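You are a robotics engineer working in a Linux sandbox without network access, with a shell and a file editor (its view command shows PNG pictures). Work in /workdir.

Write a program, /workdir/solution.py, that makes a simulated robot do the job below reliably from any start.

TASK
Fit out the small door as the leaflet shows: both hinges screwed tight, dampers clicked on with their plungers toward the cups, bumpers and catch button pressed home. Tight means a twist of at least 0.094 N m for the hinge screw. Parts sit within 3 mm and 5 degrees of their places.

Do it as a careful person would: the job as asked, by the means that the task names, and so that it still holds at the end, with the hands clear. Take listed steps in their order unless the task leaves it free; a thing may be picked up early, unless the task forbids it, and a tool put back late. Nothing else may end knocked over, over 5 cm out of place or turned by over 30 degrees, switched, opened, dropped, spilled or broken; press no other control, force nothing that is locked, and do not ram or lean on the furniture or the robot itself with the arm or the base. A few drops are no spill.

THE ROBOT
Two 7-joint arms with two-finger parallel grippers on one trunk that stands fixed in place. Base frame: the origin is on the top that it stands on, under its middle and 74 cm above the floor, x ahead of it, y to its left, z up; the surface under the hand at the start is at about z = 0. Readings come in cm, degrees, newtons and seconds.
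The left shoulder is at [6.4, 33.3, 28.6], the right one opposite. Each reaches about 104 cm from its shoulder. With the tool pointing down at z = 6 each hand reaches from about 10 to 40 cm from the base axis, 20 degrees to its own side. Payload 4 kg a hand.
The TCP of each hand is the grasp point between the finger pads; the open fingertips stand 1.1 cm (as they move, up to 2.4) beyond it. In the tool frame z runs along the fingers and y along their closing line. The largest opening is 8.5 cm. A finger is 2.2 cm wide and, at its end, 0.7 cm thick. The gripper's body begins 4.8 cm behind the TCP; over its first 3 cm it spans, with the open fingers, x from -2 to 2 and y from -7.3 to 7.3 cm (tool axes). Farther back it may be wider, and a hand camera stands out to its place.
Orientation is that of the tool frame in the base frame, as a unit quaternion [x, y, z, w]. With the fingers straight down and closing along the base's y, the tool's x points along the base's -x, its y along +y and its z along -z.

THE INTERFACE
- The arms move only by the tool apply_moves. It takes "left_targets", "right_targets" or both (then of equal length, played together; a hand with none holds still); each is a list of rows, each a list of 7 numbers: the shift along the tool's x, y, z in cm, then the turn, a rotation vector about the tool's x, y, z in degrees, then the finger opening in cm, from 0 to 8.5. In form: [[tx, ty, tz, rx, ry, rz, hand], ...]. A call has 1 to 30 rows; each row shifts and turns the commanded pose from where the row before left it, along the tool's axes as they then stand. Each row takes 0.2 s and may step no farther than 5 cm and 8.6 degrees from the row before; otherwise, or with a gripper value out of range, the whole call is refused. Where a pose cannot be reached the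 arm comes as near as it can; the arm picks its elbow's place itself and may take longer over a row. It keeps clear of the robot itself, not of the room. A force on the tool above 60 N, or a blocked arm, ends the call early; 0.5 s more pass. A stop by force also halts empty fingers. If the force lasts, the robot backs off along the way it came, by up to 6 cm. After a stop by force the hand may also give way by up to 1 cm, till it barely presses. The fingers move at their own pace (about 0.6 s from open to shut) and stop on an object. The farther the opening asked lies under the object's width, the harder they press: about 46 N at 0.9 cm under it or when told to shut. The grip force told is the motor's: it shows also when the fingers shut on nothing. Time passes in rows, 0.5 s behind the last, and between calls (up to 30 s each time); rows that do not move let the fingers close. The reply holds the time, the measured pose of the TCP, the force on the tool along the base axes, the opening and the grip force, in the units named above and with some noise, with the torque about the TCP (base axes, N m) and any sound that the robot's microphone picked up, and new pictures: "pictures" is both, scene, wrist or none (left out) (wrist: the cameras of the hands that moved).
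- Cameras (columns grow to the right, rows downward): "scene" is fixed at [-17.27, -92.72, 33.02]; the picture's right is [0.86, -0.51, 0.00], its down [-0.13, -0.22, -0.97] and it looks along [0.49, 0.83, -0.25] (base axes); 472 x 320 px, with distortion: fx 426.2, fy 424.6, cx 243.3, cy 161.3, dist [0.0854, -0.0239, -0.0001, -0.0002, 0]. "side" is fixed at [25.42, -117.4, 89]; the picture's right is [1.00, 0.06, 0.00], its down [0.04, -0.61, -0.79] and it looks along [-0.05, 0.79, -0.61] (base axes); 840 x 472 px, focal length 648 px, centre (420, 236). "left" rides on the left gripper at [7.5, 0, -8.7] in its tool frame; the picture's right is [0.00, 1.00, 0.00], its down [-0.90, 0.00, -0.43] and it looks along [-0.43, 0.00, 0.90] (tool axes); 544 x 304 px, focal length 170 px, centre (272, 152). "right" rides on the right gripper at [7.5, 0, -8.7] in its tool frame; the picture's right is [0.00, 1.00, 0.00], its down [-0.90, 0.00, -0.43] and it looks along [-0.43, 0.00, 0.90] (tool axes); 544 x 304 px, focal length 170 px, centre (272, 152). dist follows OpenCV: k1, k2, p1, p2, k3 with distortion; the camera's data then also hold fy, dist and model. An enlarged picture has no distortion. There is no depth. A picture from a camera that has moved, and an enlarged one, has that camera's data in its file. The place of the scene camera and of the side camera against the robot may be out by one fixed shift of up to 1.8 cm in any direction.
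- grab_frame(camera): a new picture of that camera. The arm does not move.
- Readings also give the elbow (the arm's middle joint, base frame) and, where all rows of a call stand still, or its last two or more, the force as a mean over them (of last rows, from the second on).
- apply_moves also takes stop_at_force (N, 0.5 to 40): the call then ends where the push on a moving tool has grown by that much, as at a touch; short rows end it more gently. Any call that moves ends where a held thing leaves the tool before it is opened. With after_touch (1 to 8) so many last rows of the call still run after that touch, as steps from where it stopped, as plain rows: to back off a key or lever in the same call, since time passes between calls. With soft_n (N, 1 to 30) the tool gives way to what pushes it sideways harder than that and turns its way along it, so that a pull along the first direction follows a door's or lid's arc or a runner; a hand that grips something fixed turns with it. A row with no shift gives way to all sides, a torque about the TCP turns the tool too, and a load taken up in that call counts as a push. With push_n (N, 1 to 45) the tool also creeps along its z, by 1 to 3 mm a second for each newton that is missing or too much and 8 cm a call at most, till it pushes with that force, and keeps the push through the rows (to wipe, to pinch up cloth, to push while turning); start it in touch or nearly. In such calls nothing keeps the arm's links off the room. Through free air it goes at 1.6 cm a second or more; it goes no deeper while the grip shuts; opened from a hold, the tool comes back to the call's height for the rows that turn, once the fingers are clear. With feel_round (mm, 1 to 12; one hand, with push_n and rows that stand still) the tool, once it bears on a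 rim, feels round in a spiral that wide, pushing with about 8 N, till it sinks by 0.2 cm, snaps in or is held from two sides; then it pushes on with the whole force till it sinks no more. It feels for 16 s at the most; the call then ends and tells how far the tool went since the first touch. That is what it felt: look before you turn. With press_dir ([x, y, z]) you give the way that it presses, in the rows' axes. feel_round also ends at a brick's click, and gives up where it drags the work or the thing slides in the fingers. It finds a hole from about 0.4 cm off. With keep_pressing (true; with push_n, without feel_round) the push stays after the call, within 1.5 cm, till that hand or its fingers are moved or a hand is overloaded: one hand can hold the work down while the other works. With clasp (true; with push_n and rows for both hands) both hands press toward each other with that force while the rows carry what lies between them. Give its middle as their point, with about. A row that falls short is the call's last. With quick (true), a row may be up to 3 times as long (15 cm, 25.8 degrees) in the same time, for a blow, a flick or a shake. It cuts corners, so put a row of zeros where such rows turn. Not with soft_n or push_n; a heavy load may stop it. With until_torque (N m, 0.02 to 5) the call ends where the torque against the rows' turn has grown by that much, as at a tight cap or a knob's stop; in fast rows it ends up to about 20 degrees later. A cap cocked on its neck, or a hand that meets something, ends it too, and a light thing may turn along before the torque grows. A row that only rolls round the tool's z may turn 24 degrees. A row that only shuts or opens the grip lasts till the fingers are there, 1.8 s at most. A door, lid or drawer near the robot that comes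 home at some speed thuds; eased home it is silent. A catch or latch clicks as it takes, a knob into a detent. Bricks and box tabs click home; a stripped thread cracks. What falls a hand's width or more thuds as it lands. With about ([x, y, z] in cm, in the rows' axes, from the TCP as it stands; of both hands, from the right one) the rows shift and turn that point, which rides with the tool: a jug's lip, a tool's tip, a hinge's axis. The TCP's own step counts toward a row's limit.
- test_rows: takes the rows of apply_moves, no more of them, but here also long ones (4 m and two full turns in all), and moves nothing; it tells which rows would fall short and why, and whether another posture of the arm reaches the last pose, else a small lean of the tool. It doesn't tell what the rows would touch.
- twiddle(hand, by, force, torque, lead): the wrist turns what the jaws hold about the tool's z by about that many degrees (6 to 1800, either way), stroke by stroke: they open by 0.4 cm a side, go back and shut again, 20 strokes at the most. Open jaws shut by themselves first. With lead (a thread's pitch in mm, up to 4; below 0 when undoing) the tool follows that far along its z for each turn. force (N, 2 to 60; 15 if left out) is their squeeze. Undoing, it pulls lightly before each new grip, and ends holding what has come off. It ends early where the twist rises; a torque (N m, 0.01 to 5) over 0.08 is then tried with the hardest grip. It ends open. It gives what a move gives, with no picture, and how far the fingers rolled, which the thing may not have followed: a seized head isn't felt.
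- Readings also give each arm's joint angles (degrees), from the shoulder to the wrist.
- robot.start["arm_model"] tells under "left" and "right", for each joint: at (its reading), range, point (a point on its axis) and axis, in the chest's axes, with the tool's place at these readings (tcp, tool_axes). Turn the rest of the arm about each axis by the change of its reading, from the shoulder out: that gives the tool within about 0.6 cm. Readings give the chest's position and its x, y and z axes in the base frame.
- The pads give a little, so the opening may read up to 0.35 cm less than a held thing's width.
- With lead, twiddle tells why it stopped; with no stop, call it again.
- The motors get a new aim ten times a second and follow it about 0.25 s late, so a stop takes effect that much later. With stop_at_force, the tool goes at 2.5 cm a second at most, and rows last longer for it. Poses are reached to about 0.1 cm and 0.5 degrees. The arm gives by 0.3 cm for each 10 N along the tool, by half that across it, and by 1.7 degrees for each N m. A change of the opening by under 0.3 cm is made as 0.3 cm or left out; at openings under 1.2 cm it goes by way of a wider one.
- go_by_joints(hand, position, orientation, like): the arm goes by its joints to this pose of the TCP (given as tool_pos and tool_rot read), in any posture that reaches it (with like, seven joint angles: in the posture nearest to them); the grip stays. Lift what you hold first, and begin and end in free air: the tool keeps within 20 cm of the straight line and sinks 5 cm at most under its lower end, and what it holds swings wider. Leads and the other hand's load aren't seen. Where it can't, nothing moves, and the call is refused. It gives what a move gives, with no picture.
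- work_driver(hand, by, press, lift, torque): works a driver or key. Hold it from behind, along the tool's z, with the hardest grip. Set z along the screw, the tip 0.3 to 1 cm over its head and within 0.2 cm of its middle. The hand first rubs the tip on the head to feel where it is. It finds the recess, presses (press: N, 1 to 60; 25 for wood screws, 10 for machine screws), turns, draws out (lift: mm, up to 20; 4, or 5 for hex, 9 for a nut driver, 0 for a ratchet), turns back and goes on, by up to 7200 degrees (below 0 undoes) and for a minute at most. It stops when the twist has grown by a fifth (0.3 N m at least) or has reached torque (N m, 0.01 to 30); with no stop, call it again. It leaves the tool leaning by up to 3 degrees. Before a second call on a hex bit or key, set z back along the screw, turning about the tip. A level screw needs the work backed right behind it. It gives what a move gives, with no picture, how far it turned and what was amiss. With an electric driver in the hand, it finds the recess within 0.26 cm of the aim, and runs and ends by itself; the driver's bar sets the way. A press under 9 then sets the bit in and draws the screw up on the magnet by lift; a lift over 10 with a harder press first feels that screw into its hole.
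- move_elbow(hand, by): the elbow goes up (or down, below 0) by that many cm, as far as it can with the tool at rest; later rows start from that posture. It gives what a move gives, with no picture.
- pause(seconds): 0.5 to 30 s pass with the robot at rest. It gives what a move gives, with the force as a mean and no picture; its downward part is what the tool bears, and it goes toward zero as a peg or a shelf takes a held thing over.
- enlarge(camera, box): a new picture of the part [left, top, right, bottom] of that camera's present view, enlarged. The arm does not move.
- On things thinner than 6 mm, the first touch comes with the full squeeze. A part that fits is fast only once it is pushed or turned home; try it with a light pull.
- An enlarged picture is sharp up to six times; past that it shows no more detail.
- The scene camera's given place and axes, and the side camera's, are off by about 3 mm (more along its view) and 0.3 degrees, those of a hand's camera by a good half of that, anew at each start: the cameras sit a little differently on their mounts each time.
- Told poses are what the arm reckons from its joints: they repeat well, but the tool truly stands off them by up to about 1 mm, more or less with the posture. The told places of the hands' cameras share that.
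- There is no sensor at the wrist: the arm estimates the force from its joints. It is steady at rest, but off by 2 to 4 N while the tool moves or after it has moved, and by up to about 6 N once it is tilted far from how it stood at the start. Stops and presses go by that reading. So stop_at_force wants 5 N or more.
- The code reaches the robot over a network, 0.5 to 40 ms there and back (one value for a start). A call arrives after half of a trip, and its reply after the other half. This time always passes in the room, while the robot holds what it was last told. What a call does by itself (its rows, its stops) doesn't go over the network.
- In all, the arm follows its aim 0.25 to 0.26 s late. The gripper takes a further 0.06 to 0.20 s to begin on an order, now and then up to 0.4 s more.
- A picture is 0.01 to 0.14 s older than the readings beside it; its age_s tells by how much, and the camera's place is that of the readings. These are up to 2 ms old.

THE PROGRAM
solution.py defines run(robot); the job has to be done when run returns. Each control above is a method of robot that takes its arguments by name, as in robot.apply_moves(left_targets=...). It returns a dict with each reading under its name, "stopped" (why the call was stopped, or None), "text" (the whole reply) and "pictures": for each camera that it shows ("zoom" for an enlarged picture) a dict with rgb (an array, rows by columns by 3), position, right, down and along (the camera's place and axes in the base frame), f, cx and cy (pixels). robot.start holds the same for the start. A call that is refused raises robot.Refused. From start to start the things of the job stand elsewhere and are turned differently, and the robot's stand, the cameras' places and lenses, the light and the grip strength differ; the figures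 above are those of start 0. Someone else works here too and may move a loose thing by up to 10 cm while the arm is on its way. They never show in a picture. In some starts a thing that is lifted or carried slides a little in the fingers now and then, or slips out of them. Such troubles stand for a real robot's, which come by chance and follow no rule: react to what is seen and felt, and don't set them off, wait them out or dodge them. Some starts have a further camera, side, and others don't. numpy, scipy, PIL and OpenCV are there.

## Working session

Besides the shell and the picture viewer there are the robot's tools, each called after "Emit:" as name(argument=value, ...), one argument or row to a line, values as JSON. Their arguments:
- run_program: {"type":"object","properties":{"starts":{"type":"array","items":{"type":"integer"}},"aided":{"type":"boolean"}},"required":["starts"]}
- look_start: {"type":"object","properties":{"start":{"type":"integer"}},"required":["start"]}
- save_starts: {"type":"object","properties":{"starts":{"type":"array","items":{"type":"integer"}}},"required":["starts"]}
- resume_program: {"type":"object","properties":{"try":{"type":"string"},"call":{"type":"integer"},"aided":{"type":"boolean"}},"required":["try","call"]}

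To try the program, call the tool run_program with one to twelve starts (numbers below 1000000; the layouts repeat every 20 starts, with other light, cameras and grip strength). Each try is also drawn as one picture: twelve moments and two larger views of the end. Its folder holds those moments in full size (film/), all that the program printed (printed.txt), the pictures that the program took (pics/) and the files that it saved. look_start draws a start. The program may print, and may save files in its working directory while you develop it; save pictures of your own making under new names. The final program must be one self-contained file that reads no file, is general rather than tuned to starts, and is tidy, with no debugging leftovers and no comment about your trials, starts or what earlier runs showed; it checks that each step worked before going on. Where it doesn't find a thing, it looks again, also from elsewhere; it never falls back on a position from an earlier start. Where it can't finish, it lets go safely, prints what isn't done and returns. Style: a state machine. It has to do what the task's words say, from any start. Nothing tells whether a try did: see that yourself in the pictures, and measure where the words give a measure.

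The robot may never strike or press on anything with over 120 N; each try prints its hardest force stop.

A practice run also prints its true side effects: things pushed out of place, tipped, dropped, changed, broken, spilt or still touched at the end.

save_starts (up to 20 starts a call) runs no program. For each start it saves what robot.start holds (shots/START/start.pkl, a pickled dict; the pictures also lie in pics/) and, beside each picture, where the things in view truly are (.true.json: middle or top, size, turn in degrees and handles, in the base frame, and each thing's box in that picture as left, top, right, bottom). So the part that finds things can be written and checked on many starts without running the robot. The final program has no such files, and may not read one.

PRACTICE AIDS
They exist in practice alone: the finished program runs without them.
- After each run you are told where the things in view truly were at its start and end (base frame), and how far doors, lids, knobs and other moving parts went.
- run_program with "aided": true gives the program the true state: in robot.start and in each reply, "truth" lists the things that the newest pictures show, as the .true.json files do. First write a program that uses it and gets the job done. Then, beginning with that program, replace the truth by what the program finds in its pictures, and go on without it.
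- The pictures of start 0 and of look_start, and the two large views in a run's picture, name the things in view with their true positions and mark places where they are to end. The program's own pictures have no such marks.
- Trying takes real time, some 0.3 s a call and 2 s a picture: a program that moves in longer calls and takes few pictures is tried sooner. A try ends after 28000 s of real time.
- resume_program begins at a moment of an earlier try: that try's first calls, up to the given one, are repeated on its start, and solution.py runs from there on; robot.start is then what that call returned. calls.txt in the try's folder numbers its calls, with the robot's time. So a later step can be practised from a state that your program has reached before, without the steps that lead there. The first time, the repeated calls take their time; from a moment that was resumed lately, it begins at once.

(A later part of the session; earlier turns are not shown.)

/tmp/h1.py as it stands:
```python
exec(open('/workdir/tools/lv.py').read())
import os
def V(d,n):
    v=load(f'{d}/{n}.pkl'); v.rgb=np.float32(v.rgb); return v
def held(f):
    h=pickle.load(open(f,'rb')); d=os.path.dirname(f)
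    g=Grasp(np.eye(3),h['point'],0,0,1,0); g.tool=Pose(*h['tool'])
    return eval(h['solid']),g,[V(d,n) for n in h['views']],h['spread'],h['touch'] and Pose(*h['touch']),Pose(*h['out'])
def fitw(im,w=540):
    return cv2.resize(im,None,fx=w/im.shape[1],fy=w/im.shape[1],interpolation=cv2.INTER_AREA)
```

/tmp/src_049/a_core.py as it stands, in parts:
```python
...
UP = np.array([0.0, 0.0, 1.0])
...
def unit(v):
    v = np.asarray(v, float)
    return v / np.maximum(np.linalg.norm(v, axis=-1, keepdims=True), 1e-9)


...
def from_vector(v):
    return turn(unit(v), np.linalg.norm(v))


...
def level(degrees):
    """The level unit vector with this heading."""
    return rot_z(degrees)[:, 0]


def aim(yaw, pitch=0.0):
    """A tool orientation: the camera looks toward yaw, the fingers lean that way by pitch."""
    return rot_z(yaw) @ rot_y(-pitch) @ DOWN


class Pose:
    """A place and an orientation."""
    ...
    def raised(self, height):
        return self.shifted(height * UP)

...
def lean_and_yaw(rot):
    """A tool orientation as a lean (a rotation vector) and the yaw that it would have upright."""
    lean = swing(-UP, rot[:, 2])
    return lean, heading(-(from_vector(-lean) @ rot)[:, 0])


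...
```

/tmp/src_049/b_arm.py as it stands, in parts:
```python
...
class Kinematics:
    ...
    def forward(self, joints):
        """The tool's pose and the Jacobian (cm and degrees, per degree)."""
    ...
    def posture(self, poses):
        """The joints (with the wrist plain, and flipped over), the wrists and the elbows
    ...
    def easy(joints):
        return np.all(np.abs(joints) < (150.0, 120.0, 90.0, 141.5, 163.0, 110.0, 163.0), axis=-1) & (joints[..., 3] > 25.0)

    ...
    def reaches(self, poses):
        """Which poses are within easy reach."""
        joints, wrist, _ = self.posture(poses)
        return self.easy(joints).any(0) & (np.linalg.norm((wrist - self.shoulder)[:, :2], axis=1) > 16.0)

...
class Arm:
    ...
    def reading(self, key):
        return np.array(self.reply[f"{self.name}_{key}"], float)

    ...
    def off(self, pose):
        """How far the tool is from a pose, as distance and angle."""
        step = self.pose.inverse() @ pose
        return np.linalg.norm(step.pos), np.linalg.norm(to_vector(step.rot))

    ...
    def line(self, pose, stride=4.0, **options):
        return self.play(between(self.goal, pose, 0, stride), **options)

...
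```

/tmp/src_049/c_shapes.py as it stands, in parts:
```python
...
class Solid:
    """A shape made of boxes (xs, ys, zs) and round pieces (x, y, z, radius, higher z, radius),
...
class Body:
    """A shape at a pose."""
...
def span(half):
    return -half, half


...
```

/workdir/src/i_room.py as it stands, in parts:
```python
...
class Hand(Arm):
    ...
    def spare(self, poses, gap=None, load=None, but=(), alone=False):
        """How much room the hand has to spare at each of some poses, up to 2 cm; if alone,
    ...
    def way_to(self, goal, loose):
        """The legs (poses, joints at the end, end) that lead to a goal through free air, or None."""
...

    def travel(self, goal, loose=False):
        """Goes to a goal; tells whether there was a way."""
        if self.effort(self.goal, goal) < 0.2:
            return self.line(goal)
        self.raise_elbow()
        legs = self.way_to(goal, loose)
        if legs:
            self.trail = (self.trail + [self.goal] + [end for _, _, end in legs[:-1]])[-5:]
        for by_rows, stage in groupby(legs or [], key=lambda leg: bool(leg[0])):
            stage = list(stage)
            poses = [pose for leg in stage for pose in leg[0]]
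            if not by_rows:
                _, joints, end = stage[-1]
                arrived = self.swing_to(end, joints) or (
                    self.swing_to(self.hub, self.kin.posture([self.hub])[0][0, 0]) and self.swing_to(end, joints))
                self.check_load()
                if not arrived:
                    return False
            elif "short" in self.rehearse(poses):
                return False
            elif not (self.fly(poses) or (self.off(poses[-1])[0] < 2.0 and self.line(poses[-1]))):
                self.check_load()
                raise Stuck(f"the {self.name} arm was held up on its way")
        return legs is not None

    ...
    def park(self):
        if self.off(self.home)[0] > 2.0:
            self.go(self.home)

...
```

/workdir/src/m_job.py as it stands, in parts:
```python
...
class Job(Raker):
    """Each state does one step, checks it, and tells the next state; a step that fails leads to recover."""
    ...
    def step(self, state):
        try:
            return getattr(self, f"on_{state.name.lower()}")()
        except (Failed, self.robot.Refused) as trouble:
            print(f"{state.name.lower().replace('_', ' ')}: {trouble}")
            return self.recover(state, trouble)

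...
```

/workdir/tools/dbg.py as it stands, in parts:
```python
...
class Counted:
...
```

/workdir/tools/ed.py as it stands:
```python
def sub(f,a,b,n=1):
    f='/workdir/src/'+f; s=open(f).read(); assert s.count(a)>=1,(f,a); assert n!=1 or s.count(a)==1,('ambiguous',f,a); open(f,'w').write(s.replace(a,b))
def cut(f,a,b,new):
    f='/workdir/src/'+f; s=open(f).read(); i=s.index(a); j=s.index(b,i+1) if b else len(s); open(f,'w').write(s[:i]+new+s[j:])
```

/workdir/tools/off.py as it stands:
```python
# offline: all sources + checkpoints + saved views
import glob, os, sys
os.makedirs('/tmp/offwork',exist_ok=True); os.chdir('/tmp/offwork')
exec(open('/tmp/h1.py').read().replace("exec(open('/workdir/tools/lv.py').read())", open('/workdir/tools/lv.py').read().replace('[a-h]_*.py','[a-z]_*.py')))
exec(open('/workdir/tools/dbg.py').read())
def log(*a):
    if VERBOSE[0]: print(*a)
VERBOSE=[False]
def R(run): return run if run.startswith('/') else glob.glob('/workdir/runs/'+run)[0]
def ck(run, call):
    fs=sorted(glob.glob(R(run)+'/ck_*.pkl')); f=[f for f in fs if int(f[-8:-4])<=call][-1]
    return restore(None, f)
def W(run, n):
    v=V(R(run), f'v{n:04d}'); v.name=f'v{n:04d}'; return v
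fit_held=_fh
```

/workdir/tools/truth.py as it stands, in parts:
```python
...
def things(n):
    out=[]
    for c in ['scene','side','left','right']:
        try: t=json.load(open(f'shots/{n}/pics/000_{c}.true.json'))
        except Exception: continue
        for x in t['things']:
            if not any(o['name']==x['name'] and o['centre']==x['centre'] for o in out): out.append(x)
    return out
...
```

```bash
cd /workdir; W=190 tools/lq 050_start2004 820 1500 | grep -v SHORT | cut -c1-260 | head -90
```

```text
824 RESUME (np.float64(2.2557041459549567), '/workdir/runs/049_start2004/ck_0824.pkl', 1)
824 STATE PICK screw 4
826 HELD right [ 16.49 -39.92 16.08] -> [ 26. -56. 33.] at [ 26. -56.03 33.91] [0.91 0.12] None [-31.3 -1.2 17.6 101.7 0.4 79.3 3.8] [ 0.9 1.9 -2.6]
835 STATE NUDGE screw 4
835 > nudge (screw80@[ 11.94 -33.01 0.48]y23.1t80.0 left [ 13.14 -34.63 2.73]y-0.0t150.0 [0. 6. 0.])
836 grip left 0.0 [1.5 0.1 1.4]
839 TROUBLE the left hand met something
839 STATE PICK screw 4
840 STATE TAKE_DRIVER screw 4
840 > pick (right screwdriver@[ 34.8 -20.4 22.6]y176.7 Fw4.2c0.0) lean [ 0. -0. 0.] yaw -93 spare [2.]
848 = refit (screwdriver@[ 34.8 -20.4 22.6]y176.7 v0848 .) -> 0.83
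fNone 857 grip right 4.2 [ 0.9 0.9 -0.9]
858 STATE RAKE screw 4
858 > rake 196 [ 11.46 -31.83 0.3 ] [ 15.28 -36.5 0.3 ] [-21.21 21.21 0. ] 150.0
f0.00 871 = tap_driver (screwdriver 1 .) -> 0.00
874 = find_bit (v0874 [-0.08 -0.03 19.73]) -> [ 0.08 0.05 19.73]
f0.36 896 = tap_driver (screwdriver 1 .) -> 0.36
899 = find_bit (v0899 [ 0.08 0.06 20.09]) -> [ 0.18 -0.06 20.09]
899 STATE RETURN_DRIVER screw 4
fNone f-0.03 924 STATE SEEK screw 4
936 = identify_small ([ 15.28 -36.5 0. ] . (screw)) -> screw80@[ 16.81 -38.62 0.48]y117.8t80.0
936 STATE PICK screw 4
937 > pick (right screw80@[ 16.81 -38.62 0.48]y117.8t80.0 Mw0.9c0.5) lean [27. 14. -0.] yaw 118 spare [2.]
942 = refit (screw80@[ 16.81 -38.62 0.48]y117.8t80.0 v0942 .) -> 0.82
f-0.15 953 grip right 0.89 [1.2 0.3 0.8]
954 STATE SET_DOWN screw 4
f0.00 966 STATE SEEK screw 4
977 = identify_small ([32.98 3.02 1.9 ] . (screw)) -> screw80@[33.13 2.73 2.38]y118.8t80.0
977 STATE PICK screw 4
977 > pick (left screw80@[33.13 2.73 2.38]y118.8t80.0 Pw0.5c-0.1) lean [ 0. 0. -0.] yaw 119 spare [2.]
983 = refit (screw80@[33.13 2.73 2.38]y118.8t80.0 v0983 .) -> 0.75
f-0.04 994 grip left 0.4 [1.4 2.7 3.4]
995 STATE PASS_OVER screw 4
1006 = fit_offered (screw80@[33.1 2.67 2.38]y119.0t80.0 [33.02 4.08 11.01]y119.8t65.2 .) -> ([33.09 3.98 10.86]y119.8t64.5 0.29)
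fNone 1015 grip right 0.89 [0.7 0.3 2.7]
1019 STATE FIT screw 4
1021 TROUBLE the right hand can't get to the place of screw 4
1021 STATE RETREAT screw 4
1021 TROUBLE the right arm finds no way
1021 STATE SET_DOWN screw 4
f0.09 1035 STATE SEEK screw 4
1048 = identify_small ([33.33 2.36 1.9 ] . (screw)) -> screw0@[33.22 2.55 3.35]y-0.0
1048 STATE PICK screw 4
1048 > pick (right screw0@[33.22 2.55 3.35]y-0.0 Fw0.9c0.0) lean [ 0. -0. 0.] yaw 0 spare [2.]
1056 = refit (screw0@[33.22 2.55 3.35]y-0.0 v1056 .) -> 0.71
fNone 1064 grip right 0.89 [ 1. 1.8 -1.6]
1065 STATE FIT screw 4
1072 = fit_seated_hinge (v1072 [16.61 12.73 2.15]y95.4 ) -> ([16.64 12.58 2.15]y105.4 0.39)
1077 = fit_seated_hinge (v1077 [16.61 12.73 2.15]y95.4 ) -> ([16.62 12.6 2.15]y105.0 0.39)
f-0.05 1093 = held (v1093) shift [-0.07 -0.02 -0.05] turn [-1.04 0.23 -0. ] score 0.41
f0.06 1109 tugged False from [14.03 12.25 5.45] e [ 1.93 -6.29 3. ] F [-0.6 1. -1.9] -> lag -4 dF 1.2
1113 tugged False from [14.06 12.2 5.49] e [-1.13 0.21 7. ] F [-0.3 2.3 -2. ] -> lag -5 dF 0.6
1117 tugged False from [13.95 12.47 5.46] e [-0.02 4.2 4. ] F [ 0.1 1.5 -1.3] -> lag -6 dF 0.8
1121 tugged False from [14.18 12.11 5.48] e [4.82 2.72 6. ] F [-0.1 2.1 -1.5] -> lag -2 dF 1.6
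1125 tugged False from [13.97 12.54 5.49] e [ 8.03 -0.3 7. ] F [ 0.4 1.9 -1.2] -> lag -1 dF 0.6
1129 tugged False from [14.13 12.33 5.51] e [11.93 1.71 9. ] F [ 0.3 2.2 -0.6] -> lag -11 dF 0.7
1132 TROUBLE the screw does not take hold
1132 STATE FIT screw 4
1140 = fit_seated_hinge (v1140 [16.62 12.6 2.15]y105.0 ) -> ([16.58 12.32 2.15]y96.4 0.19)
1145 = fit_seated_hinge (v1145 [16.62 12.6 2.15]y105.0 ) -> ([16.59 12.33 2.15]y95.3 0.20)
1150 = fit_door (v1150 [25.8 5.43 1.9 ]y-173.8 ) -> [25.9 5.08 1.9 ]y-174.0
1155 = fit_seated_hinge (v1155 [16.74 12.27 2.15]y104.9 ) -> ([16.64 12.35 2.15]y92.1 0.23)
1155 TROUBLE the place of screw 4 is not to be seen
1155 STATE SET_DOWN screw 4
f-0.30 1170 STATE SEEK screw 4
1181 = identify_small ([33.28 1.83 1.9 ] . (screw)) -> screw0@[33.17 2.02 3.35]y-0.0
1181 STATE PICK screw 4
1181 > pick (right screw0@[33.17 2.02 3.35]y-0.0 Fw0.9c0.0) lean [ 0. -0. 0.] yaw 0 spare [2.]
1190 = refit (screw0@[33.17 2.02 3.35]y-0.0 v1190 .) -> 0.81
fNone 1198 grip right 0.92 [ 1.1 2.2 -2.3]
1199 STATE FIT screw 4
1206 = fit_seated_hinge (v1206 [16.74 12.27 2.15]y104.9 ) -> ([16.5 12.26 2.15]y92.3 0.35)
1206 TROUBLE the right arm finds no way
1206 STATE RETREAT screw 4
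1209 STATE FIT screw 4
1216 = fit_seated_hinge (v1216 [16.5 12.26 2.15]y92.3 ) -> ([16.47 12.27 2.15]y91.7 0.38)
f0.03 1232 = held (v1232) shift [ 0.03 -0.01 0.02] turn [-4.17 0.74 -0.02] score 0.39
f0.00 1251 tugged False from [14.15 11.86 5.52] e [-4.7 -1.08 12. ] F [0.1 1.1 1.2] -> lag 2 dF 1.0
1255 tugged False from [14.3 11.72 5.32] e [ 4.28 -3.56 -8. ] F [ 1.3 1.5 -1. ] -> lag -2 dF 0.0
1259 tugged False from [14.22 12.01 5.35] e [ 8.33 2.4 -5. ] F [ 0.5 0.7 -1.9] -> lag 11 dF 0.2
1263 tugged False from [14.36 11.61 5.33] e [ 4.26 -3.04 -7. ] F [ 1.9 1.9 -1.5] -> lag 11 dF -0.2
1267 tugged False from [14.16 12.08 5.37] e [ 8.35 -2.12 -3. ] F [ 0.9 2.6 -1.8] -> lag 1 dF -0.1
1271 tugged False from [14.23 11.82 5.32] e [ 3.3 -5.08 -8. ] F [ 1. 1.9 -2.4] -> lag 0 dF -0.3
1274 TROUBLE the screw does not take hold
1274 STATE SET_DOWN screw 4
f-0.20 1288 STATE SEEK screw 4
1299 = identify_small ([33.22 1.87 1.9 ] . (screw)) -> screw80@[32.05 1.05 2.38]y42.2t80.0
1299 STATE PICK screw 4
1299 > pick (left screw80@[32.05 1.05 2.38]y42.2t80.0 Pw0.5c-0.1) lean [-0. 0. 0.] yaw 42 spare [2.]
1308 = refit (screw80@[32.05 1.05 2.38]y42.2t80.0 v1308 .) -> 0.77
```

View /workdir/runs/050_start2004/film.png

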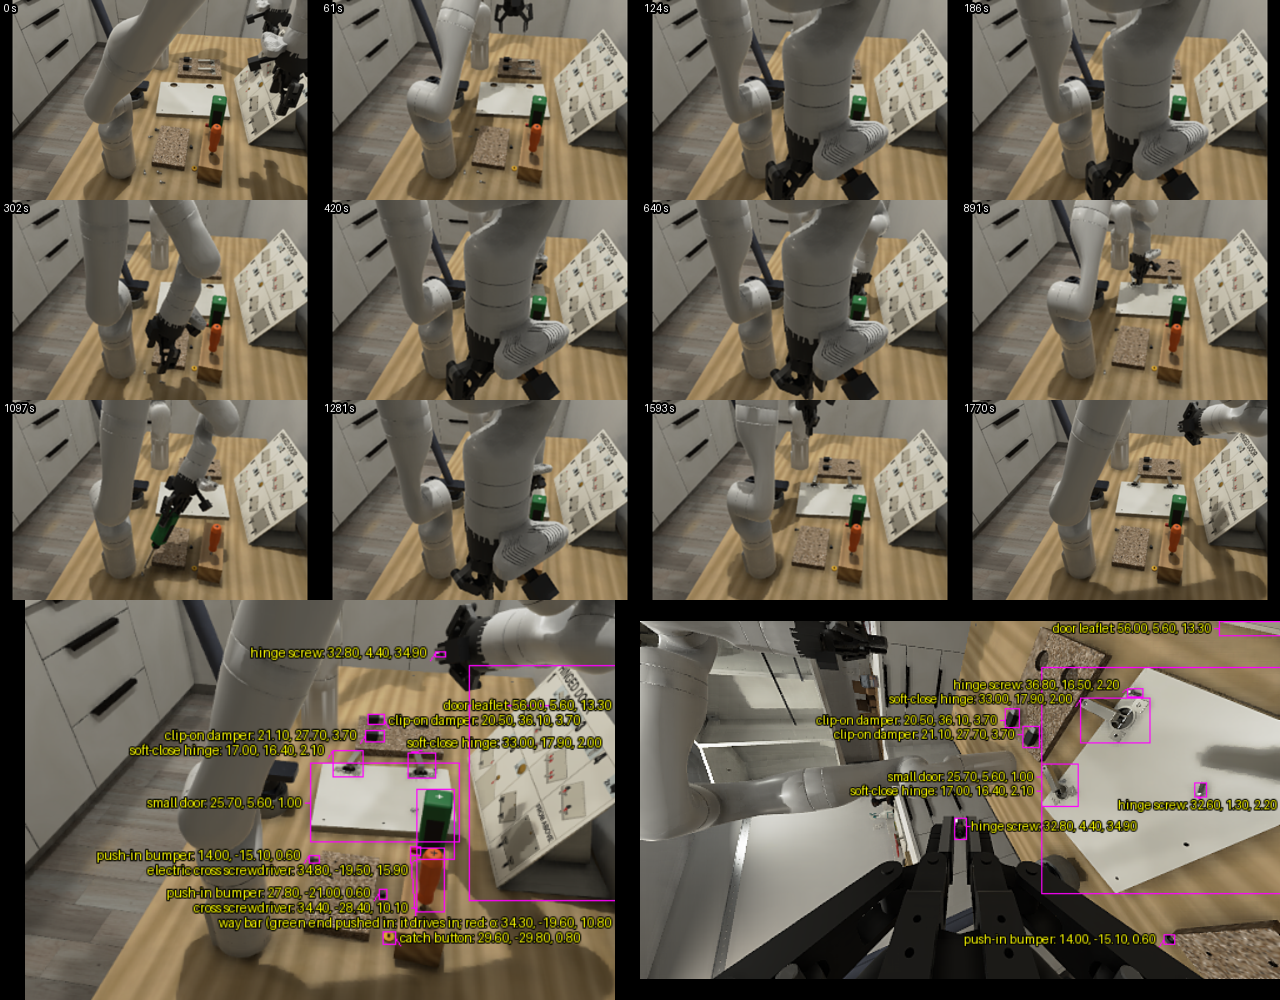

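```bash
cd /workdir; ls runs/049_start2004 | grep -v "^v[0-9]\|^ck_\|^held" | head -20; tail -5 runs/049_start2004/printed.txt | cut -c1-200; W=190 tools/lq 049_start2004 380 760 | grep -v SHORT | cut -c1-220 | head -70
```

```text
calls.txt
ck.txt
film
film.png
log.txt
pics
printed.txt
solution.py
pick: the screw can't be grasped where it seems to be
pick: the left hand met something
pick: the screw can't be grasped where it seems to be
pick: the screw can't be grasped where it seems to be
Not done: screw 4, screw 1, screw 2, screw 3, damper 1, damper 2, bumper 1, bumper 2, catch button 1
383 STATE FIT screw 1
390 = fit_seated_hinge (v0390 [33.21 14.83 2.15]y95.4 ) -> ([33.46 14.61 2.15]y95.0 0.39)
f0.12 404 = held (v0404) shift [-0.18 -0.01 0.12] turn [1.28 0.47 0. ] score 0.63
f0.15 f0.15 f0.16 f0.16 f-0.11 465 tugged True from [35.98 14.83 5.2 ] e [-0.08 -3.71 13. ] F [-0.5 0.1 1.9] -> lag 23 dF 4.1
468 STATE PICK screw 2
470 > pick (left screw80@[ 11.92 -19.15 0.48]y34.0t80.0 Mw0.9c0.0) lean [-6. 8. 0.] yaw 34 spare [1.17]
479 = refit (screw80@[ 11.92 -19.15 0.48]y34.0t80.0 v0479 .) -> 1.05
f-0.08 490 grip left 0.89 [ 0.7 -1. 1.8]
491 STATE SET_DOWN screw 2
f0.02 505 STATE SEEK screw 2
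513 = identify_small ([33.91 2.84 1.9 ] . (screw)) -> screw80@[33.29 2.46 2.38]y31.8t80.0
513 STATE PICK screw 2
515 > pick (left screw80@[33.29 2.46 2.38]y31.8t80.0 Pw0.5c-0.1) lean [ 0. -0. 0.] yaw 32 spare [2.]
520 = refit (screw80@[33.29 2.46 2.38]y31.8t80.0 v0520 .) -> 0.84
f-0.04 530 grip left 0.4 [0.7 0. 2.8]
531 STATE PASS_OVER screw 2
542 = fit_offered (screw80@[33.28 2.49 2.38]y31.3t80.0 [32.98 3.99 11.02]y120.3t65.0 .) -> ([32.95 3.96 11.02]y120.1t60.2 0.16)
fNone 551 grip right 0.89 [ 1.4 -2.1 1.8]
556 STATE FIT screw 2
565 = fit_seated_hinge (v0565 [33.46 14.61 2.15]y95.0 ) -> ([33.41 14.57 2.15]y95.3 0.32)
f0.21 579 = held (v0579) shift [ 0.08 -0.02 0.21] turn [ 0.65 -0.23 0.06] score 0.42
f-0.05 596 tugged True from [31.09 14.37 5.35] e [-2.93 1.1 12. ] F [-0.5 3.4 0.4] -> lag 23 dF 4.5
599 STATE PICK screw 3
601 > pick (left screw80@[ 18.14 -33.36 0.48]y-9.6t80.0 Pw0.5c0.9) lean [ 0. 0. -0.] yaw 170 spare [0.08]
610 = refit (screw80@[ 18.14 -33.36 0.48]y-9.6t80.0 v0610 .) -> 0.96
f-0.05 621 grip left 0.4 [ 1.7 -0.1 0.5]
622 STATE PASS_OVER screw 3
634 = fit_offered (screw80@[ 18. -33.19 0.48]y-10.8t80.0 [33.02 4.01 11.05]y85.4t34.9 .) -> ([33.21 3.82 11.04]y85.7t34.5 0.32)
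fNone 643 grip right 0.89 [ 1. -0.1 0.5]
647 STATE FIT screw 3
655 = fit_seated_hinge (v0655 [16.52 12.77 2.15]y96.0 ) -> ([16.61 12.73 2.15]y95.4 0.40)
f0.19 669 = held (v0669) shift [-0.1 -0.01 0.19] turn [ 0.68 0.61 -0.01] score 0.63
f0.18 f0.20 f0.18 f0.17 f-0.12 729 tugged True from [19.02 12.93 5.24] e [-3.22 -7.58 10. ] F [-2.1 -0.7 1.5] -> lag 20 dF 3.3
732 STATE PICK screw 4
734 > pick (right screw80@[ 14.17 -34.75 0.48]y107.6t80.0 Mw0.9c3.3) lean [35. 20. -0.] yaw 120 spare [0.75]
742 = refit (screw80@[ 14.17 -34.75 0.48]y107.6t80.0 v0742 .) -> 0.80
f-0.05 753 grip right 0.76 [1.4 0.5 3. ]
754 stopped apply_moves stopped in row 3 (right hand): the held thing left the tool; the commanded pose is now the measured one
754 TROUBLE the screw slipped out of the fingers
754 STATE SEEK screw 4
```

```bash
cd /workdir; W=200 tools/lg 050_start2004 1005 1022 | cut -c1-330; W=200 tools/lg 050_start2004 1200 1210 | cut -c1-330;  W=200 tools/lg 050_start2004 1380 1430 | grep -v feel | cut -c1-330 | tail -22
```

```text
[1006 1301s] = fit_offered (screw80@[33.1 2.67 2.38]y119.0t80.0 [33.02 4.08 11.01]y119.8t65.2 (v1003 v1006) .) -> ([33.09 3.98 10.86]y119.8t64.5 0.29)
[1014 1308s] feel right [33.93 2.53 11.65] -> None | (4,2,3;2) (-4,-4,-2;2) (-1,-2,0;2) (3,-3,8;2) (9,-3,1;2)
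[1015 1310s] grip right 0.89 [0.7 0.3 2.7]
[1019 1316s] STATE FIT screw 4
[1021 1320s] TROUBLE the right hand can't get to the place of screw 4
[1021 1320s] STATE RETREAT screw 4
[1021 1320s] TROUBLE the right arm finds no way
[1021 1320s] STATE SET_DOWN screw 4
[1206 1540s] = fit_seated_hinge (v1206 [16.74 12.27 2.15]y104.9t0.0 ) -> ([16.5 12.26 2.15]y92.3t0.0 0.35)
[1206 1540s] TROUBLE the right arm finds no way
[1206 1540s] STATE RETREAT screw 4
[1209 1551s] STATE FIT screw 4
[1383 1764s] STATE FIT screw 4
[1385 1767s] TROUBLE the right hand can't get to the place of screw 4
[1385 1767s] STATE RETREAT screw 4
```

```bash
cd /workdir; cat tools/lg; grep "^\[10\(19\|20\|21\|22\) " runs/050_start2004/log.txt | cut -c1-260 | head -20; grep "^\[120[67] " runs/050_start2004/log.txt | cut -c1-260 | head; grep "^\[138[3-6] " runs/050_start2004/log.txt | cut -c1-260 | head -8
```

```text
#!/bin/sh
# lg RUN FROM TO : log lines between two call numbers
awk -v a=${2:-0} -v b=${3:-99999} '{n=substr($1,2)+0; if (n>=a && n<=b) print}' /workdir/runs/$1/log.txt | grep -v " way \|REFUSED\|find_hinges\|find_dampers" | sed 's/ (\. \. [^()]*)//; s/  */ /g; s/ cpu [0-9]*//' | cut -c1-${W:-170}
[1019 1316s] STATE FIT screw 4 cpu 25
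[1021 1320s]   REFUSED go_by_joints it found no way there; nothing moved
[1021 1320s]   REFUSED go_by_joints it found no way there; nothing moved
[1021 1320s]   REFUSED go_by_joints it found no way there; nothing moved
[1021 1320s]   REFUSED go_by_joints it found no way there; nothing moved
[1021 1320s]   REFUSED go_by_joints it found no way there; nothing moved
[1021 1320s]   REFUSED go_by_joints it found no way there; nothing moved
[1021 1320s]   REFUSED go_by_joints it found no way there; nothing moved
[1021 1320s]   REFUSED go_by_joints it found no way there; nothing moved
[1021 1320s]   REFUSED go_by_joints it found no way there; nothing moved
[1021 1320s]   REFUSED go_by_joints it found no way there; nothing moved
[1021 1320s]   REFUSED go_by_joints it found no way there; nothing moved
[1021 1320s]   REFUSED go_by_joints it found no way there; nothing moved
[1021 1320s]   REFUSED go_by_joints it found no way there; nothing moved
[1021 1320s]   REFUSED go_by_joints it found no way there; nothing moved
[1021 1320s]   REFUSED go_by_joints it found no way there; nothing moved
[1021 1320s]   REFUSED go_by_joints it found no way there; nothing moved
[1021 1320s] TROUBLE the right hand can't get to the place of screw 4
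[1021 1320s] STATE RETREAT screw 4 cpu 28
[1021 1320s]   REFUSED go_by_joints it found no way there; nothing moved
[1206 1540s]  = fit_seated_hinge (v1206 [16.74 12.27  2.15]y104.9t0.0 ) -> ([16.5  12.26  2.15]y92.3t0.0 0.35)
[1206 1540s]   way right [20.43 11.64  6.8 ] -> [14.24  8.66  7.31] [ 0.22  0.05 -0.  ] 12 None 0.0s
[1206 1540s]   way right [20.43 11.64  6.8 ] -> [14.24  8.66  7.31] [ 0.22  0.05 -0.  ] 12 None 0.0s
[1206 1540s] TROUBLE the right arm finds no way
[1206 1540s] STATE RETREAT screw 4 cpu 53
[1383 1764s] STATE FIT screw 4 cpu 68
[1385 1767s]   REFUSED go_by_joints it found no way there; nothing moved
[1385 1767s]   REFUSED go_by_joints it found no way there; nothing moved
[1385 1767s]   REFUSED go_by_joints it found no way there; nothing moved
[1385 1767s]   REFUSED go_by_joints it found no way there; nothing moved
[1385 1767s]   REFUSED go_by_joints it found no way there; nothing moved
[1385 1767s]   REFUSED go_by_joints it found no way there; nothing moved
[1385 1767s]   REFUSED go_by_joints it found no way there; nothing moved
```

View /workdir/runs/049_start2004/film.png

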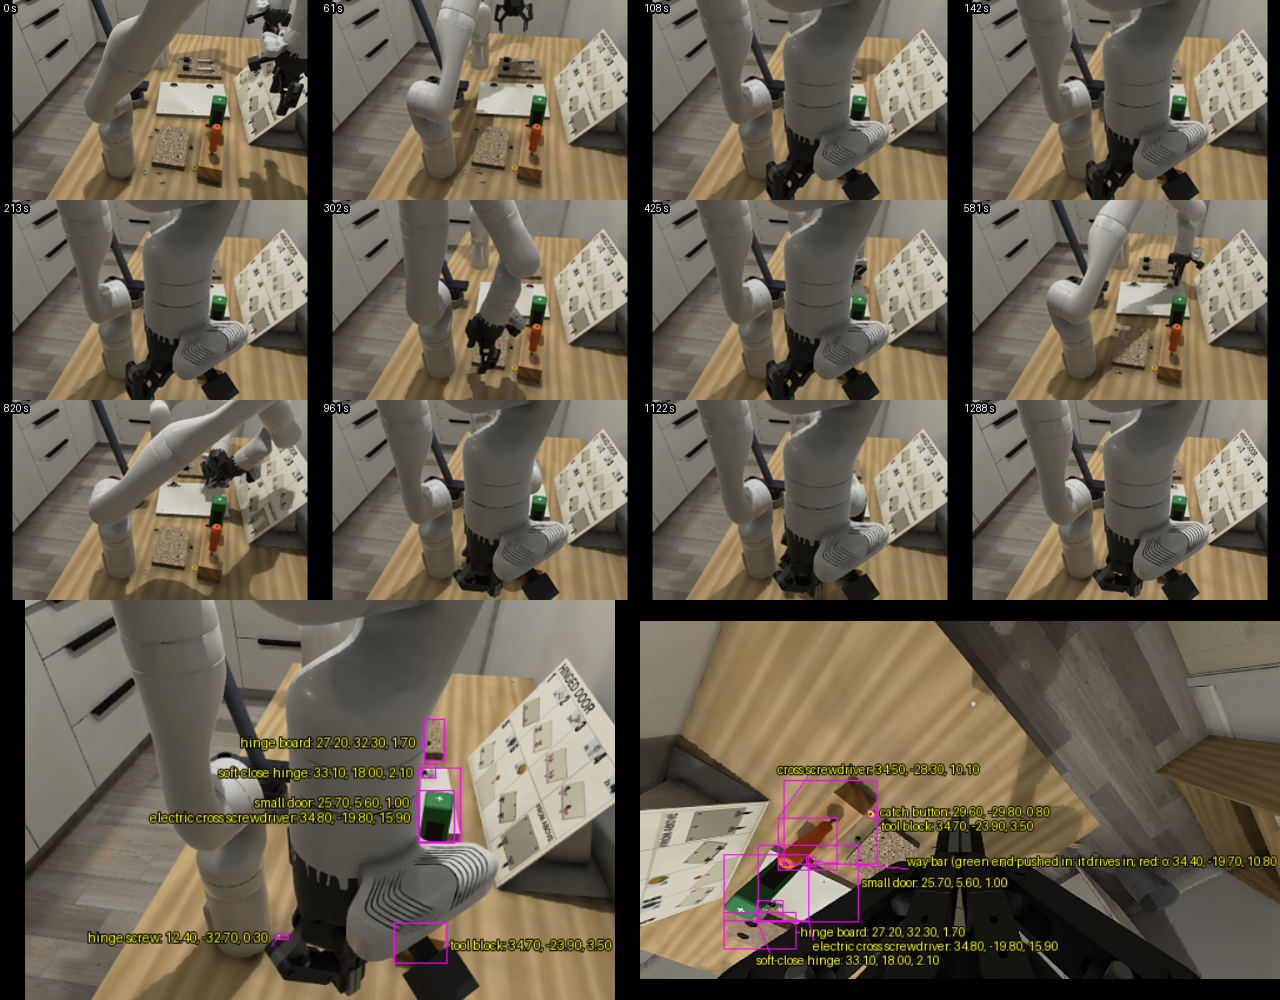

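```bash
cd /workdir; cat > /tmp/r2.py <<'EOF'
exec(open('/workdir/tools/off.py').read())
for call in (1019,1021,1383,1385):
    job=ck('050_start2004',call); h=job.right
    print(call,h.goal.pos,*lean_and_yaw(h.goal.rot),h.joints,h.reading('elbow'),'| left',job.left.goal.pos,job.left.joints)
    print('   posture',h.kin.posture([h.goal])[0][:,0])
    for g in (h.home,h.hub):
        legs=h.way_to(g,False); print('  ',legs and [(len(p),j.round(),e.pos) for p,j,e in legs])
EOF
python3 /tmp/r2.py; grep -c "REFUSED" runs/049_*/log.txt runs/044_*/log.txt | tr '\n' ' ' | sed 's/runs\///g; s/\/log.txt//g'; grep -h REFUSED runs/049_*/log.txt runs/044_*/log.txt | cut -d' ' -f5- | sort | uniq -c
```

```text
1019 [33.93  2.53 11.65] [55.85 32.23 -0.  ] -150.04348743095815 [  13.1   51.8   -2.7  108.9  113.8  -69.1 -110.8] [ 38.29 -26.    54.6 ] | left [25.99 56.03 32.98] [-52.3   0.2  -2.6 102.3  -0.3  77.9   4.6]
   posture [[  15.13   51.7    -0.    109.09  -67.56   70.69   70.28]
 [  15.13   51.7     0.    109.09  112.44  -70.69 -109.72]]
   [(7, array([  14.,   24.,   -2.,  100.,  120.,  -87., -144.]), array([33.93,  2.53, 36.  ])), (0, array([-49.,  -1.,  -0.,  98.,   0.,  83.,   4.]), array([ 26., -56.,  36.])), (0, array([-49.,  -0.,  -0., 103.,  -0.,  78.,   4.]), array([ 26., -56.,  33.]))]
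   [(7, array([  14.,   24.,   -2.,  100.,  120.,  -87., -144.]), array([33.93,  2.53, 36.  ])), (0, array([ 36.,   1.,  -0.,  96.,  -0.,  83., -36.]), array([ 32., -14.,  36.]))]
1021 [33.92  2.55 36.  ] [55.84 32.25 -0.  ] -150.06889271898604 [  13.6   24.5   -2.1   99.6  119.7  -86.6 -143.9] [ 23.01 -29.39  66.89] | left [25.99 56.03 32.98] [-52.3   0.2  -2.6 102.3  -0.3  77.9   4.6]
   posture [[  15.15   24.32   -0.     99.76  -60.85   87.15   36.64]
 [  15.15   24.32    0.     99.76  119.15  -87.15 -143.36]]
   [(0, array([ 15.,  23.,  -0.,  98., -61.,  89.,  34.]), array([33.92,  2.55, 38.  ])), (0, array([-49.,  -0.,  -0., 103.,  -0.,  78.,   4.]), array([ 26., -56.,  33.]))]
   [(0, array([ 36.,   1.,  -0.,  96.,  -0.,  83., -36.]), array([ 32., -14.,  36.]))]
1383 [34.01  2.35 11.72] [55.84 31.17 -0.  ] -150.02027079405903 [  12.8   51.2   -2.8  109.8  113.3  -68.3 -109.5] [ 38.12 -26.21  54.99] | left [26.02 56.02 33.01] [-20.2  -1.   28.7 103.2   0.6  77.9   3.7]
   posture [[  14.9    51.08   -0.    109.91  -67.96   69.94   71.16]
 [  14.9    51.08    0.    109.91  112.04  -69.94 -108.84]]
   [(7, array([  13.,   24.,   -2.,  100.,  120.,  -86., -143.]), array([34.01,  2.35, 36.  ])), (0, array([-49.,  -1.,  -0.,  98.,   0.,  83.,   4.]), array([ 26., -56.,  36.])), (0, array([-49.,  -0.,  -0., 103.,  -0.,  78.,   4.]), array([ 26., -56.,  33.]))]
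   [(7, array([  13.,   24.,   -2.,  100.,  120.,  -86., -143.]), array([34.01,  2.35, 36.  ])), (0, array([ 36.,   1.,  -0.,  96.,  -0.,  83., -36.]), array([ 32., -14.,  36.]))]
1385 [34.01  2.35 11.72] [55.84 31.17 -0.  ] -150.02027079405903 [  12.8   51.2   -2.8  109.8  113.3  -68.3 -109.5] [ 38.12 -26.21  54.99] | left [26.02 56.02 33.01] [-20.2  -1.   28.7 103.2   0.6  77.9   3.7]
   posture [[  14.9    51.08   -0.    109.91  -67.96   69.94   71.16]
 [  14.9    51.08    0.    109.91  112.04  -69.94 -108.84]]
   [(7, array([  13.,   24.,   -2.,  100.,  120.,  -86., -143.]), array([34.01,  2.35, 36.  ])), (0, array([-49.,  -1.,  -0.,  98.,   0.,  83.,   4.]), array([ 26., -56.,  36.])), (0, array([-49.,  -0.,  -0., 103.,  -0.,  78.,   4.]), array([ 26., -56.,  33.]))]
   [(7, array([  13.,   24.,   -2.,  100.,  120.,  -86., -143.]), array([34.01,  2.35, 36.  ])), (0, array([ 36.,   1.,  -0.,  96.,  -0.,  83., -36.]), array([ 32., -14.,  36.]))]
049_start2004:8 049_start2005:0 049_start2009:2 049_start2010:0 049_start2011:0 049_start2012:4 049_start2014:16 049_start2015:2 049_start2016:93 049_start2017:0 049_start2018:4 049_start2019:3 044_start1000:1 044_start1001:2 044_start1005:0 044_start1006:76 044_start1007:1 044_start1011:0 044_start1015:0 044_start1019:3     215 REFUSED go_by_joints it found no way there; nothing moved
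```

```bash
cd /workdir; cat > /tmp/r3.py <<'EOF'
exec(open('/workdir/tools/off.py').read())
job=ck('050_start2004',1021); h=job.right
def path(j0,j1):
    P=np.array([h.kin.forward(j0+s*(j1-j0))[0].pos for s in np.linspace(0,1,21)])
    a,b=P[0],P[-1]; d=unit(b-a); t=np.clip((P-a)@d,0,np.linalg.norm(b-a))
    return round(min(a[2],b[2])-P[:,2].min(),1), round(np.linalg.norm(P-a-t[:,None]*d,axis=1).max(),1)
print(h.kin.wrist_length,h.kin.high)
for name,g in [('hub',h.hub),('hub46',h.hub.raised(10)),('hub56',h.hub.raised(20)),('home',h.home),('up',Pose(h.goal.pos,aim(-150))),('up44',Pose(h.goal.pos+8*UP,aim(-150)))]:
    js=h.kin.posture([g])[0][:,0]
    print(name,[(j.round().tolist(),path(h.joints,j)) for j in js])
EOF
python3 /tmp/r3.py; for r in 049_start2016 044_start1006 049_start2014; do grep -n REFUSED runs/$r/log.txt | awk '{print $1}' | cut -d: -f2 | uniq -c | tr '\n' ' '; echo; done; W=170 tools/lq 049_start2016 0 3000 | grep TROUBLE | cut -c1-100
```

```text
30.95000807754337 [175. 126. 175. 145. 175. 117. 175.]
hub [([36.0, 1.0, -0.0, 96.0, -0.0, 83.0, -36.0], (np.float64(0.4), np.float64(35.5))), ([36.0, 1.0, 0.0, 96.0, -180.0, -83.0, 144.0], (np.float64(0.0), np.float64(54.8)))]
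hub46 [([36.0, 2.0, -0.0, 77.0, -0.0, 102.0, -36.0], (np.float64(0.0), np.float64(40.2))), ([36.0, 2.0, 0.0, 77.0, -180.0, -102.0, 144.0], (np.float64(0.0), np.float64(50.3)))]
hub56 [([36.0, 7.0, -0.0, 51.0, -0.0, 122.0, -36.0], (np.float64(0.0), np.float64(44.0))), ([36.0, 7.0, 0.0, 51.0, -180.0, -122.0, 144.0], (np.float64(0.0), np.float64(44.1)))]
home [([-49.0, -0.0, -0.0, 103.0, -0.0, 78.0, 4.0], (np.float64(0.2), np.float64(46.1))), ([-49.0, -0.0, 0.0, 103.0, -180.0, -78.0, -176.0], (np.float64(0.0), np.float64(58.0)))]
up [([52.0, 19.0, -0.0, 74.0, 0.0, 87.0, -22.0], (np.float64(0.5), np.float64(36.9))), ([52.0, 19.0, 0.0, 74.0, -180.0, -87.0, 158.0], (np.float64(0.0), np.float64(56.7)))]
up44 [([52.0, 20.0, -0.0, 57.0, 0.0, 103.0, -22.0], (np.float64(0.0), np.float64(39.4))), ([52.0, 20.0, 0.0, 57.0, -180.0, -103.0, 158.0], (np.float64(0.0), np.float64(53.8)))]
      1 [151       1 [163       1 [2136       2 [2154       2 [2155       2 [2156       2 [2157       2 [2158       2 [2159       2 [2160       2 [2161       2 [2162       2 [2163       2 [2164       2 [2165       2 [2166       2 [2167       2 [2168       2 [2169       2 [2170       2 [2171       2 [2172       2 [2173       2 [2174       2 [2175       2 [2176       2 [2177       2 [2179       2 [2183       2 [2184       2 [2185       2 [2186       2 [2187       2 [2188       2 [2189       2 [2190       2 [2191       2 [2192       2 [2193       2 [2194       2 [2195       2 [2196       2 [2199       2 [2201       2 [2203       2 [2205       2 [2207       2 [2209 
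      1 [159       1 [167       1 [175       1 [187       1 [374       1 [386       1 [833       1 [834       2 [1563       2 [1564       2 [1565       2 [1566       2 [1567       2 [1568       2 [1569       2 [1570       2 [1571       2 [1572       2 [1573       2 [1574       2 [1575       2 [1576       2 [1577       2 [1578       2 [1579       2 [1580       2 [1581       2 [1582       2 [1583       2 [1584       2 [1585       4 [1586       2 [1590       2 [1591       2 [1592       2 [1593       2 [1594       2 [1595       2 [1596       2 [1597       2 [1598 
      1 [1405       1 [1406       1 [1407       1 [1408       1 [1409       1 [1410       1 [1411       1 [1412       1 [1413       1 [1414       1 [1415       1 [1416       1 [1417       1 [1418       1 [1419       1 [1420 
none24.59,-10.4 none-5.19,1.9 none-8.31,1.9 none29.8,-10.06 none-5.76,1.9 none42.29,-11.65 none-7.56
1476 TROUBLE the screw did not come between the fingers
2121 TROUBLE the catch button did not come between the fingers
2177 TROUBLE the hands find no place to meet
```

```bash
cd /workdir; python3 - <<'EOF'
exec(open('/workdir/tools/ed.py').read())
sub('i_room.py','''    def travel(self, goal, loose=False):''','''    def swing_in_stages(self, pose, joints):
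        """Goes to a pose by the joints in short stages, as it must to flip the wrist over; tells whether it could."""
        steps = np.linspace(self.joints, joints, 25)
        poses = [self.kin.forward(step)[0] for step in steps]
        if np.any(np.abs([step.pos - (28.0, 0.0, 45.0) for step in poses]) > (32.0, 70.0, 30.0)):
            return False
        stages = [(poses[k], steps[k]) for k in (5, 10, 15, 20) if abs(steps[k, 5]) > 12.0] + [(pose, joints)]
        return self.spare(poses, self.gap, self.load).min() > 1.5 and all(self.swing_to(*stage) for stage in stages)

    def travel(self, goal, loose=False):''')
sub('i_room.py','''                _, joints, end = stage[-1]
                arrived = self.swing_to(end, joints) or (
                    self.swing_to(self.hub, self.kin.posture([self.hub])[0][0, 0]) and self.swing_to(end, joints))
''','''                (_, joints, end), at_hub = stage[-1], self.kin.posture([self.hub])[0][0, 0]
                arrived = any(swing_to(end, joints) or (swing_to(self.hub, at_hub) and swing_to(end, joints))
                              for swing_to in (self.swing_to, self.swing_in_stages))
''')
EOF
cat > tools/e23.py <<'EOF'
def run(robot):
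    job = Job(Counted(robot))
    for hand in job.hands: hand.line(Pose(np.r_[hand.goal.pos[:2], 33.0], hand.goal.rot))
    job.things["unknown"] = Body(Solid([((12.0, 80.0), span(80.0), (0.0, 8.0))], step=100.0), Pose(np.zeros(3)))
    job.things["far"] = Body(Solid([((45.0, 80.0), span(80.0), (0.0, 27.0)), ((25.0, 50.0), (-40.0, -15.0), (0.0, 24.0))], step=100.0), Pose(np.zeros(3)))
    for hand in job.hands: hand.park()
    rng = np.random.default_rng(1); n = 0
    while n < 16:
        hand = job.hands[n % 2]
        pose = Pose([rng.choice([26., 33.]), rng.choice([-8., 4.]), 36.0], from_vector(rng.uniform(35, 90) * level(rng.uniform(0, 360))) @ aim(rng.uniform(0, 360)))
        js = hand.kin.posture([pose])[0][:, 0]
        if not (hand.kin.reaches([pose])[0] and hand.kin.easy(js)[1] and not hand.kin.easy(js)[0]) or hand.spare([pose])[0] < 1.5: continue
        n += 1; hub = hand.kin.posture([hand.hub])[0][0, 0]; out = []
        for end, j in ((pose, js[1]), (hand.home, hand.kin.posture([hand.home])[0][0, 0])):
            how = 'FAIL'
            for k, f in enumerate((hand.swing_to, hand.swing_in_stages)):
                if f(end, j): how = f'direct{k}'; break
                if f(hand.hub, hub) and f(end, j): how = f'hub{k}'; break
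            out.append((how, int(np.abs(hand.joints - j).max())))
        print(hand.name, js[1].round(), out)
        if out[1][0] == 'FAIL': hand.park()
EOF
tools/mk tools/e23.py
```

```text
(no output)
```

Emit:
run_program(
  starts=[4],
)

```text
start 4: the program ran to its end; ended at 354 s after 37 calls; force stops 0; side effects: none; picture: runs/051_start4/film.png
truly, at the start (base frame, cm): small door middle [25.7, 5.6, 1.0], turned -174.0 degrees; soft-close hinge middle [30.5, 36.8, 2.4], turned -86.0 degrees; soft-close hinge middle [31.1, 28.4, 2.4], turned -86.0 degrees; clip-on damper middle [20.5, 36.1, 3.7], turned -86.0 degrees; clip-on damper middle [21.1, 27.7, 3.7], turned -86.0 degrees; hinge screw middle [12.3, -18.8, 0.3], turned 90.0 degrees; hinge screw middle [20.3, -36.5, 0.3], turned -55.0 degrees; hinge screw middle [13.9, -34.0, 0.3], turned 52.0 degrees; hinge screw middle [18.6, -33.4, 0.3], turned -67.0 degrees; push-in bumper middle [27.8, -21.0, 0.6], turned 10.0 degrees; push-in bumper middle [14.0, -15.1, 0.6], turned 2.0 degrees; catch button middle [29.6, -29.8, 0.8], turned 11.0 degrees; electric cross screwdriver middle [34.8, -19.8, 15.9], turned -93.0 degrees; cross screwdriver middle [34.5, -28.3, 10.1], turned -93.0 degrees; way bar (green end pushed in: it drives in; red: o middle [34.4, -19.7, 10.8], slid to 0.5 (shut -0.5, open 0.5); door leaflet middle [56.0, 5.6, 13.3], turned -86.0 degrees
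truly, at the end (base frame, cm): small door middle [25.7, 5.6, 1.0], turned -174.0 degrees; soft-close hinge middle [30.5, 36.8, 2.4], turned -86.0 degrees; soft-close hinge middle [31.1, 28.4, 2.4], turned -86.0 degrees; clip-on damper middle [20.5, 36.1, 3.7], turned -86.0 degrees; clip-on damper middle [21.1, 27.7, 3.7], turned -86.0 degrees; hinge screw middle [12.3, -18.8, 0.3], turned 90.0 degrees; hinge screw middle [20.3, -36.5, 0.3], turned -55.0 degrees; hinge screw middle [13.9, -34.0, 0.3], turned 52.0 degrees; hinge screw middle [18.6, -33.4, 0.3], turned -67.0 degrees; push-in bumper middle [27.8, -21.0, 0.6], turned 10.0 degrees; push-in bumper middle [14.0, -15.1, 0.6], turned 2.0 degrees; catch button middle [29.6, -29.8, 0.8], turned 11.0 degrees; cross screwdriver middle [34.5, -28.3, 10.1], turned -93.0 degrees; hinge board middle [27.2, 32.3, 1.7], turned -86.0 degrees; electric cross screwdriver middle [34.8, -19.8, 15.9], turned -93.0 degrees; way bar (green end pushed in: it drives in; red: o middle [34.4, -19.7, 10.8], slid to 0.5 (shut -0.5, open 0.5)
truly, parts that move: way bar (green end pushed in: it drives in; red: o slides from -5 (shut) to 5 (open) mm: 5 at the start, 5 to 5 on the way, 5 at the end; electric cross screwdriver shaft turns from 0 (shut) to 360 (open) degrees: 0 at the start, 0 to 0 on the way, 0 at the end
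left [ 27.   9.   0. 122. 103. -64.  -2.] [('direct0', 0), ('direct0', 9)]
right [  26.   35.    0.   89.  124. -106.   -6.] [('direct0', 1), ('direct0', 13)]
left [ 14.  18.   0.  95. 136. -90.  14.] [('direct0', 0), ('direct0', 7)]
right [ 10.  -5.   0. 117. 133. -64.  11.] [('direct0', 1), ('direct0', 11)]
left [  75.   13.    0.   94. -143.  -84.  -15.] [('direct0', 4), ('direct0', 14)]
right [ 14.  27.   0. 135.  91. -90.  -6.] [('direct0', 1), ('direct0', 7)]
left [  66.  -19.    0.  125. -160.  -39.   11.] [('direct0', 2), ('direct0', 17)]
right [ 25.  25.   0.  85. 134. -90.  -4.] [('direct0', 1), ('direct0', 32)]
left [ 21.  -4.   0. 114. 139. -57. -12.] [('direct0', 5), ('direct0', 20)]
right [ 25.  19.   0.  91. 135. -81.  12.] [('direct0', 2), ('direct0', 14)]
left [ 34. -14.   0. 125. 147. -33.  12.] [('direct0', 0), ('direct0', 19)]
right [ -9.  23.   0. 134. 115. -95.   8.] [('direct0', 2), ('direct0', 4)]
left [  19.   33.    0.   77.  140. -110.    3.] [('direct0', 1), ('direct0', 8)]
right [-13.  21.   0. 139. 101. -89. -16.] [('direct0', 2), ('direct0', 3)]
left [  65.  -10.    0.  119. -145.  -43.   -8.] [('direct0', 2), ('direct0', 17)]
right [ 29.  22.   0.  82. 142. -88.  -3.] [('direct0', 1), ('direct0', 1)]
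```

```bash
cd /workdir; sed -i 's/ and not hand.kin.easy(js)\[0\])/ and abs(js[1][6]) > 100)/' tools/e23.py; tools/mk tools/e23.py
```

```text
(no output)
```

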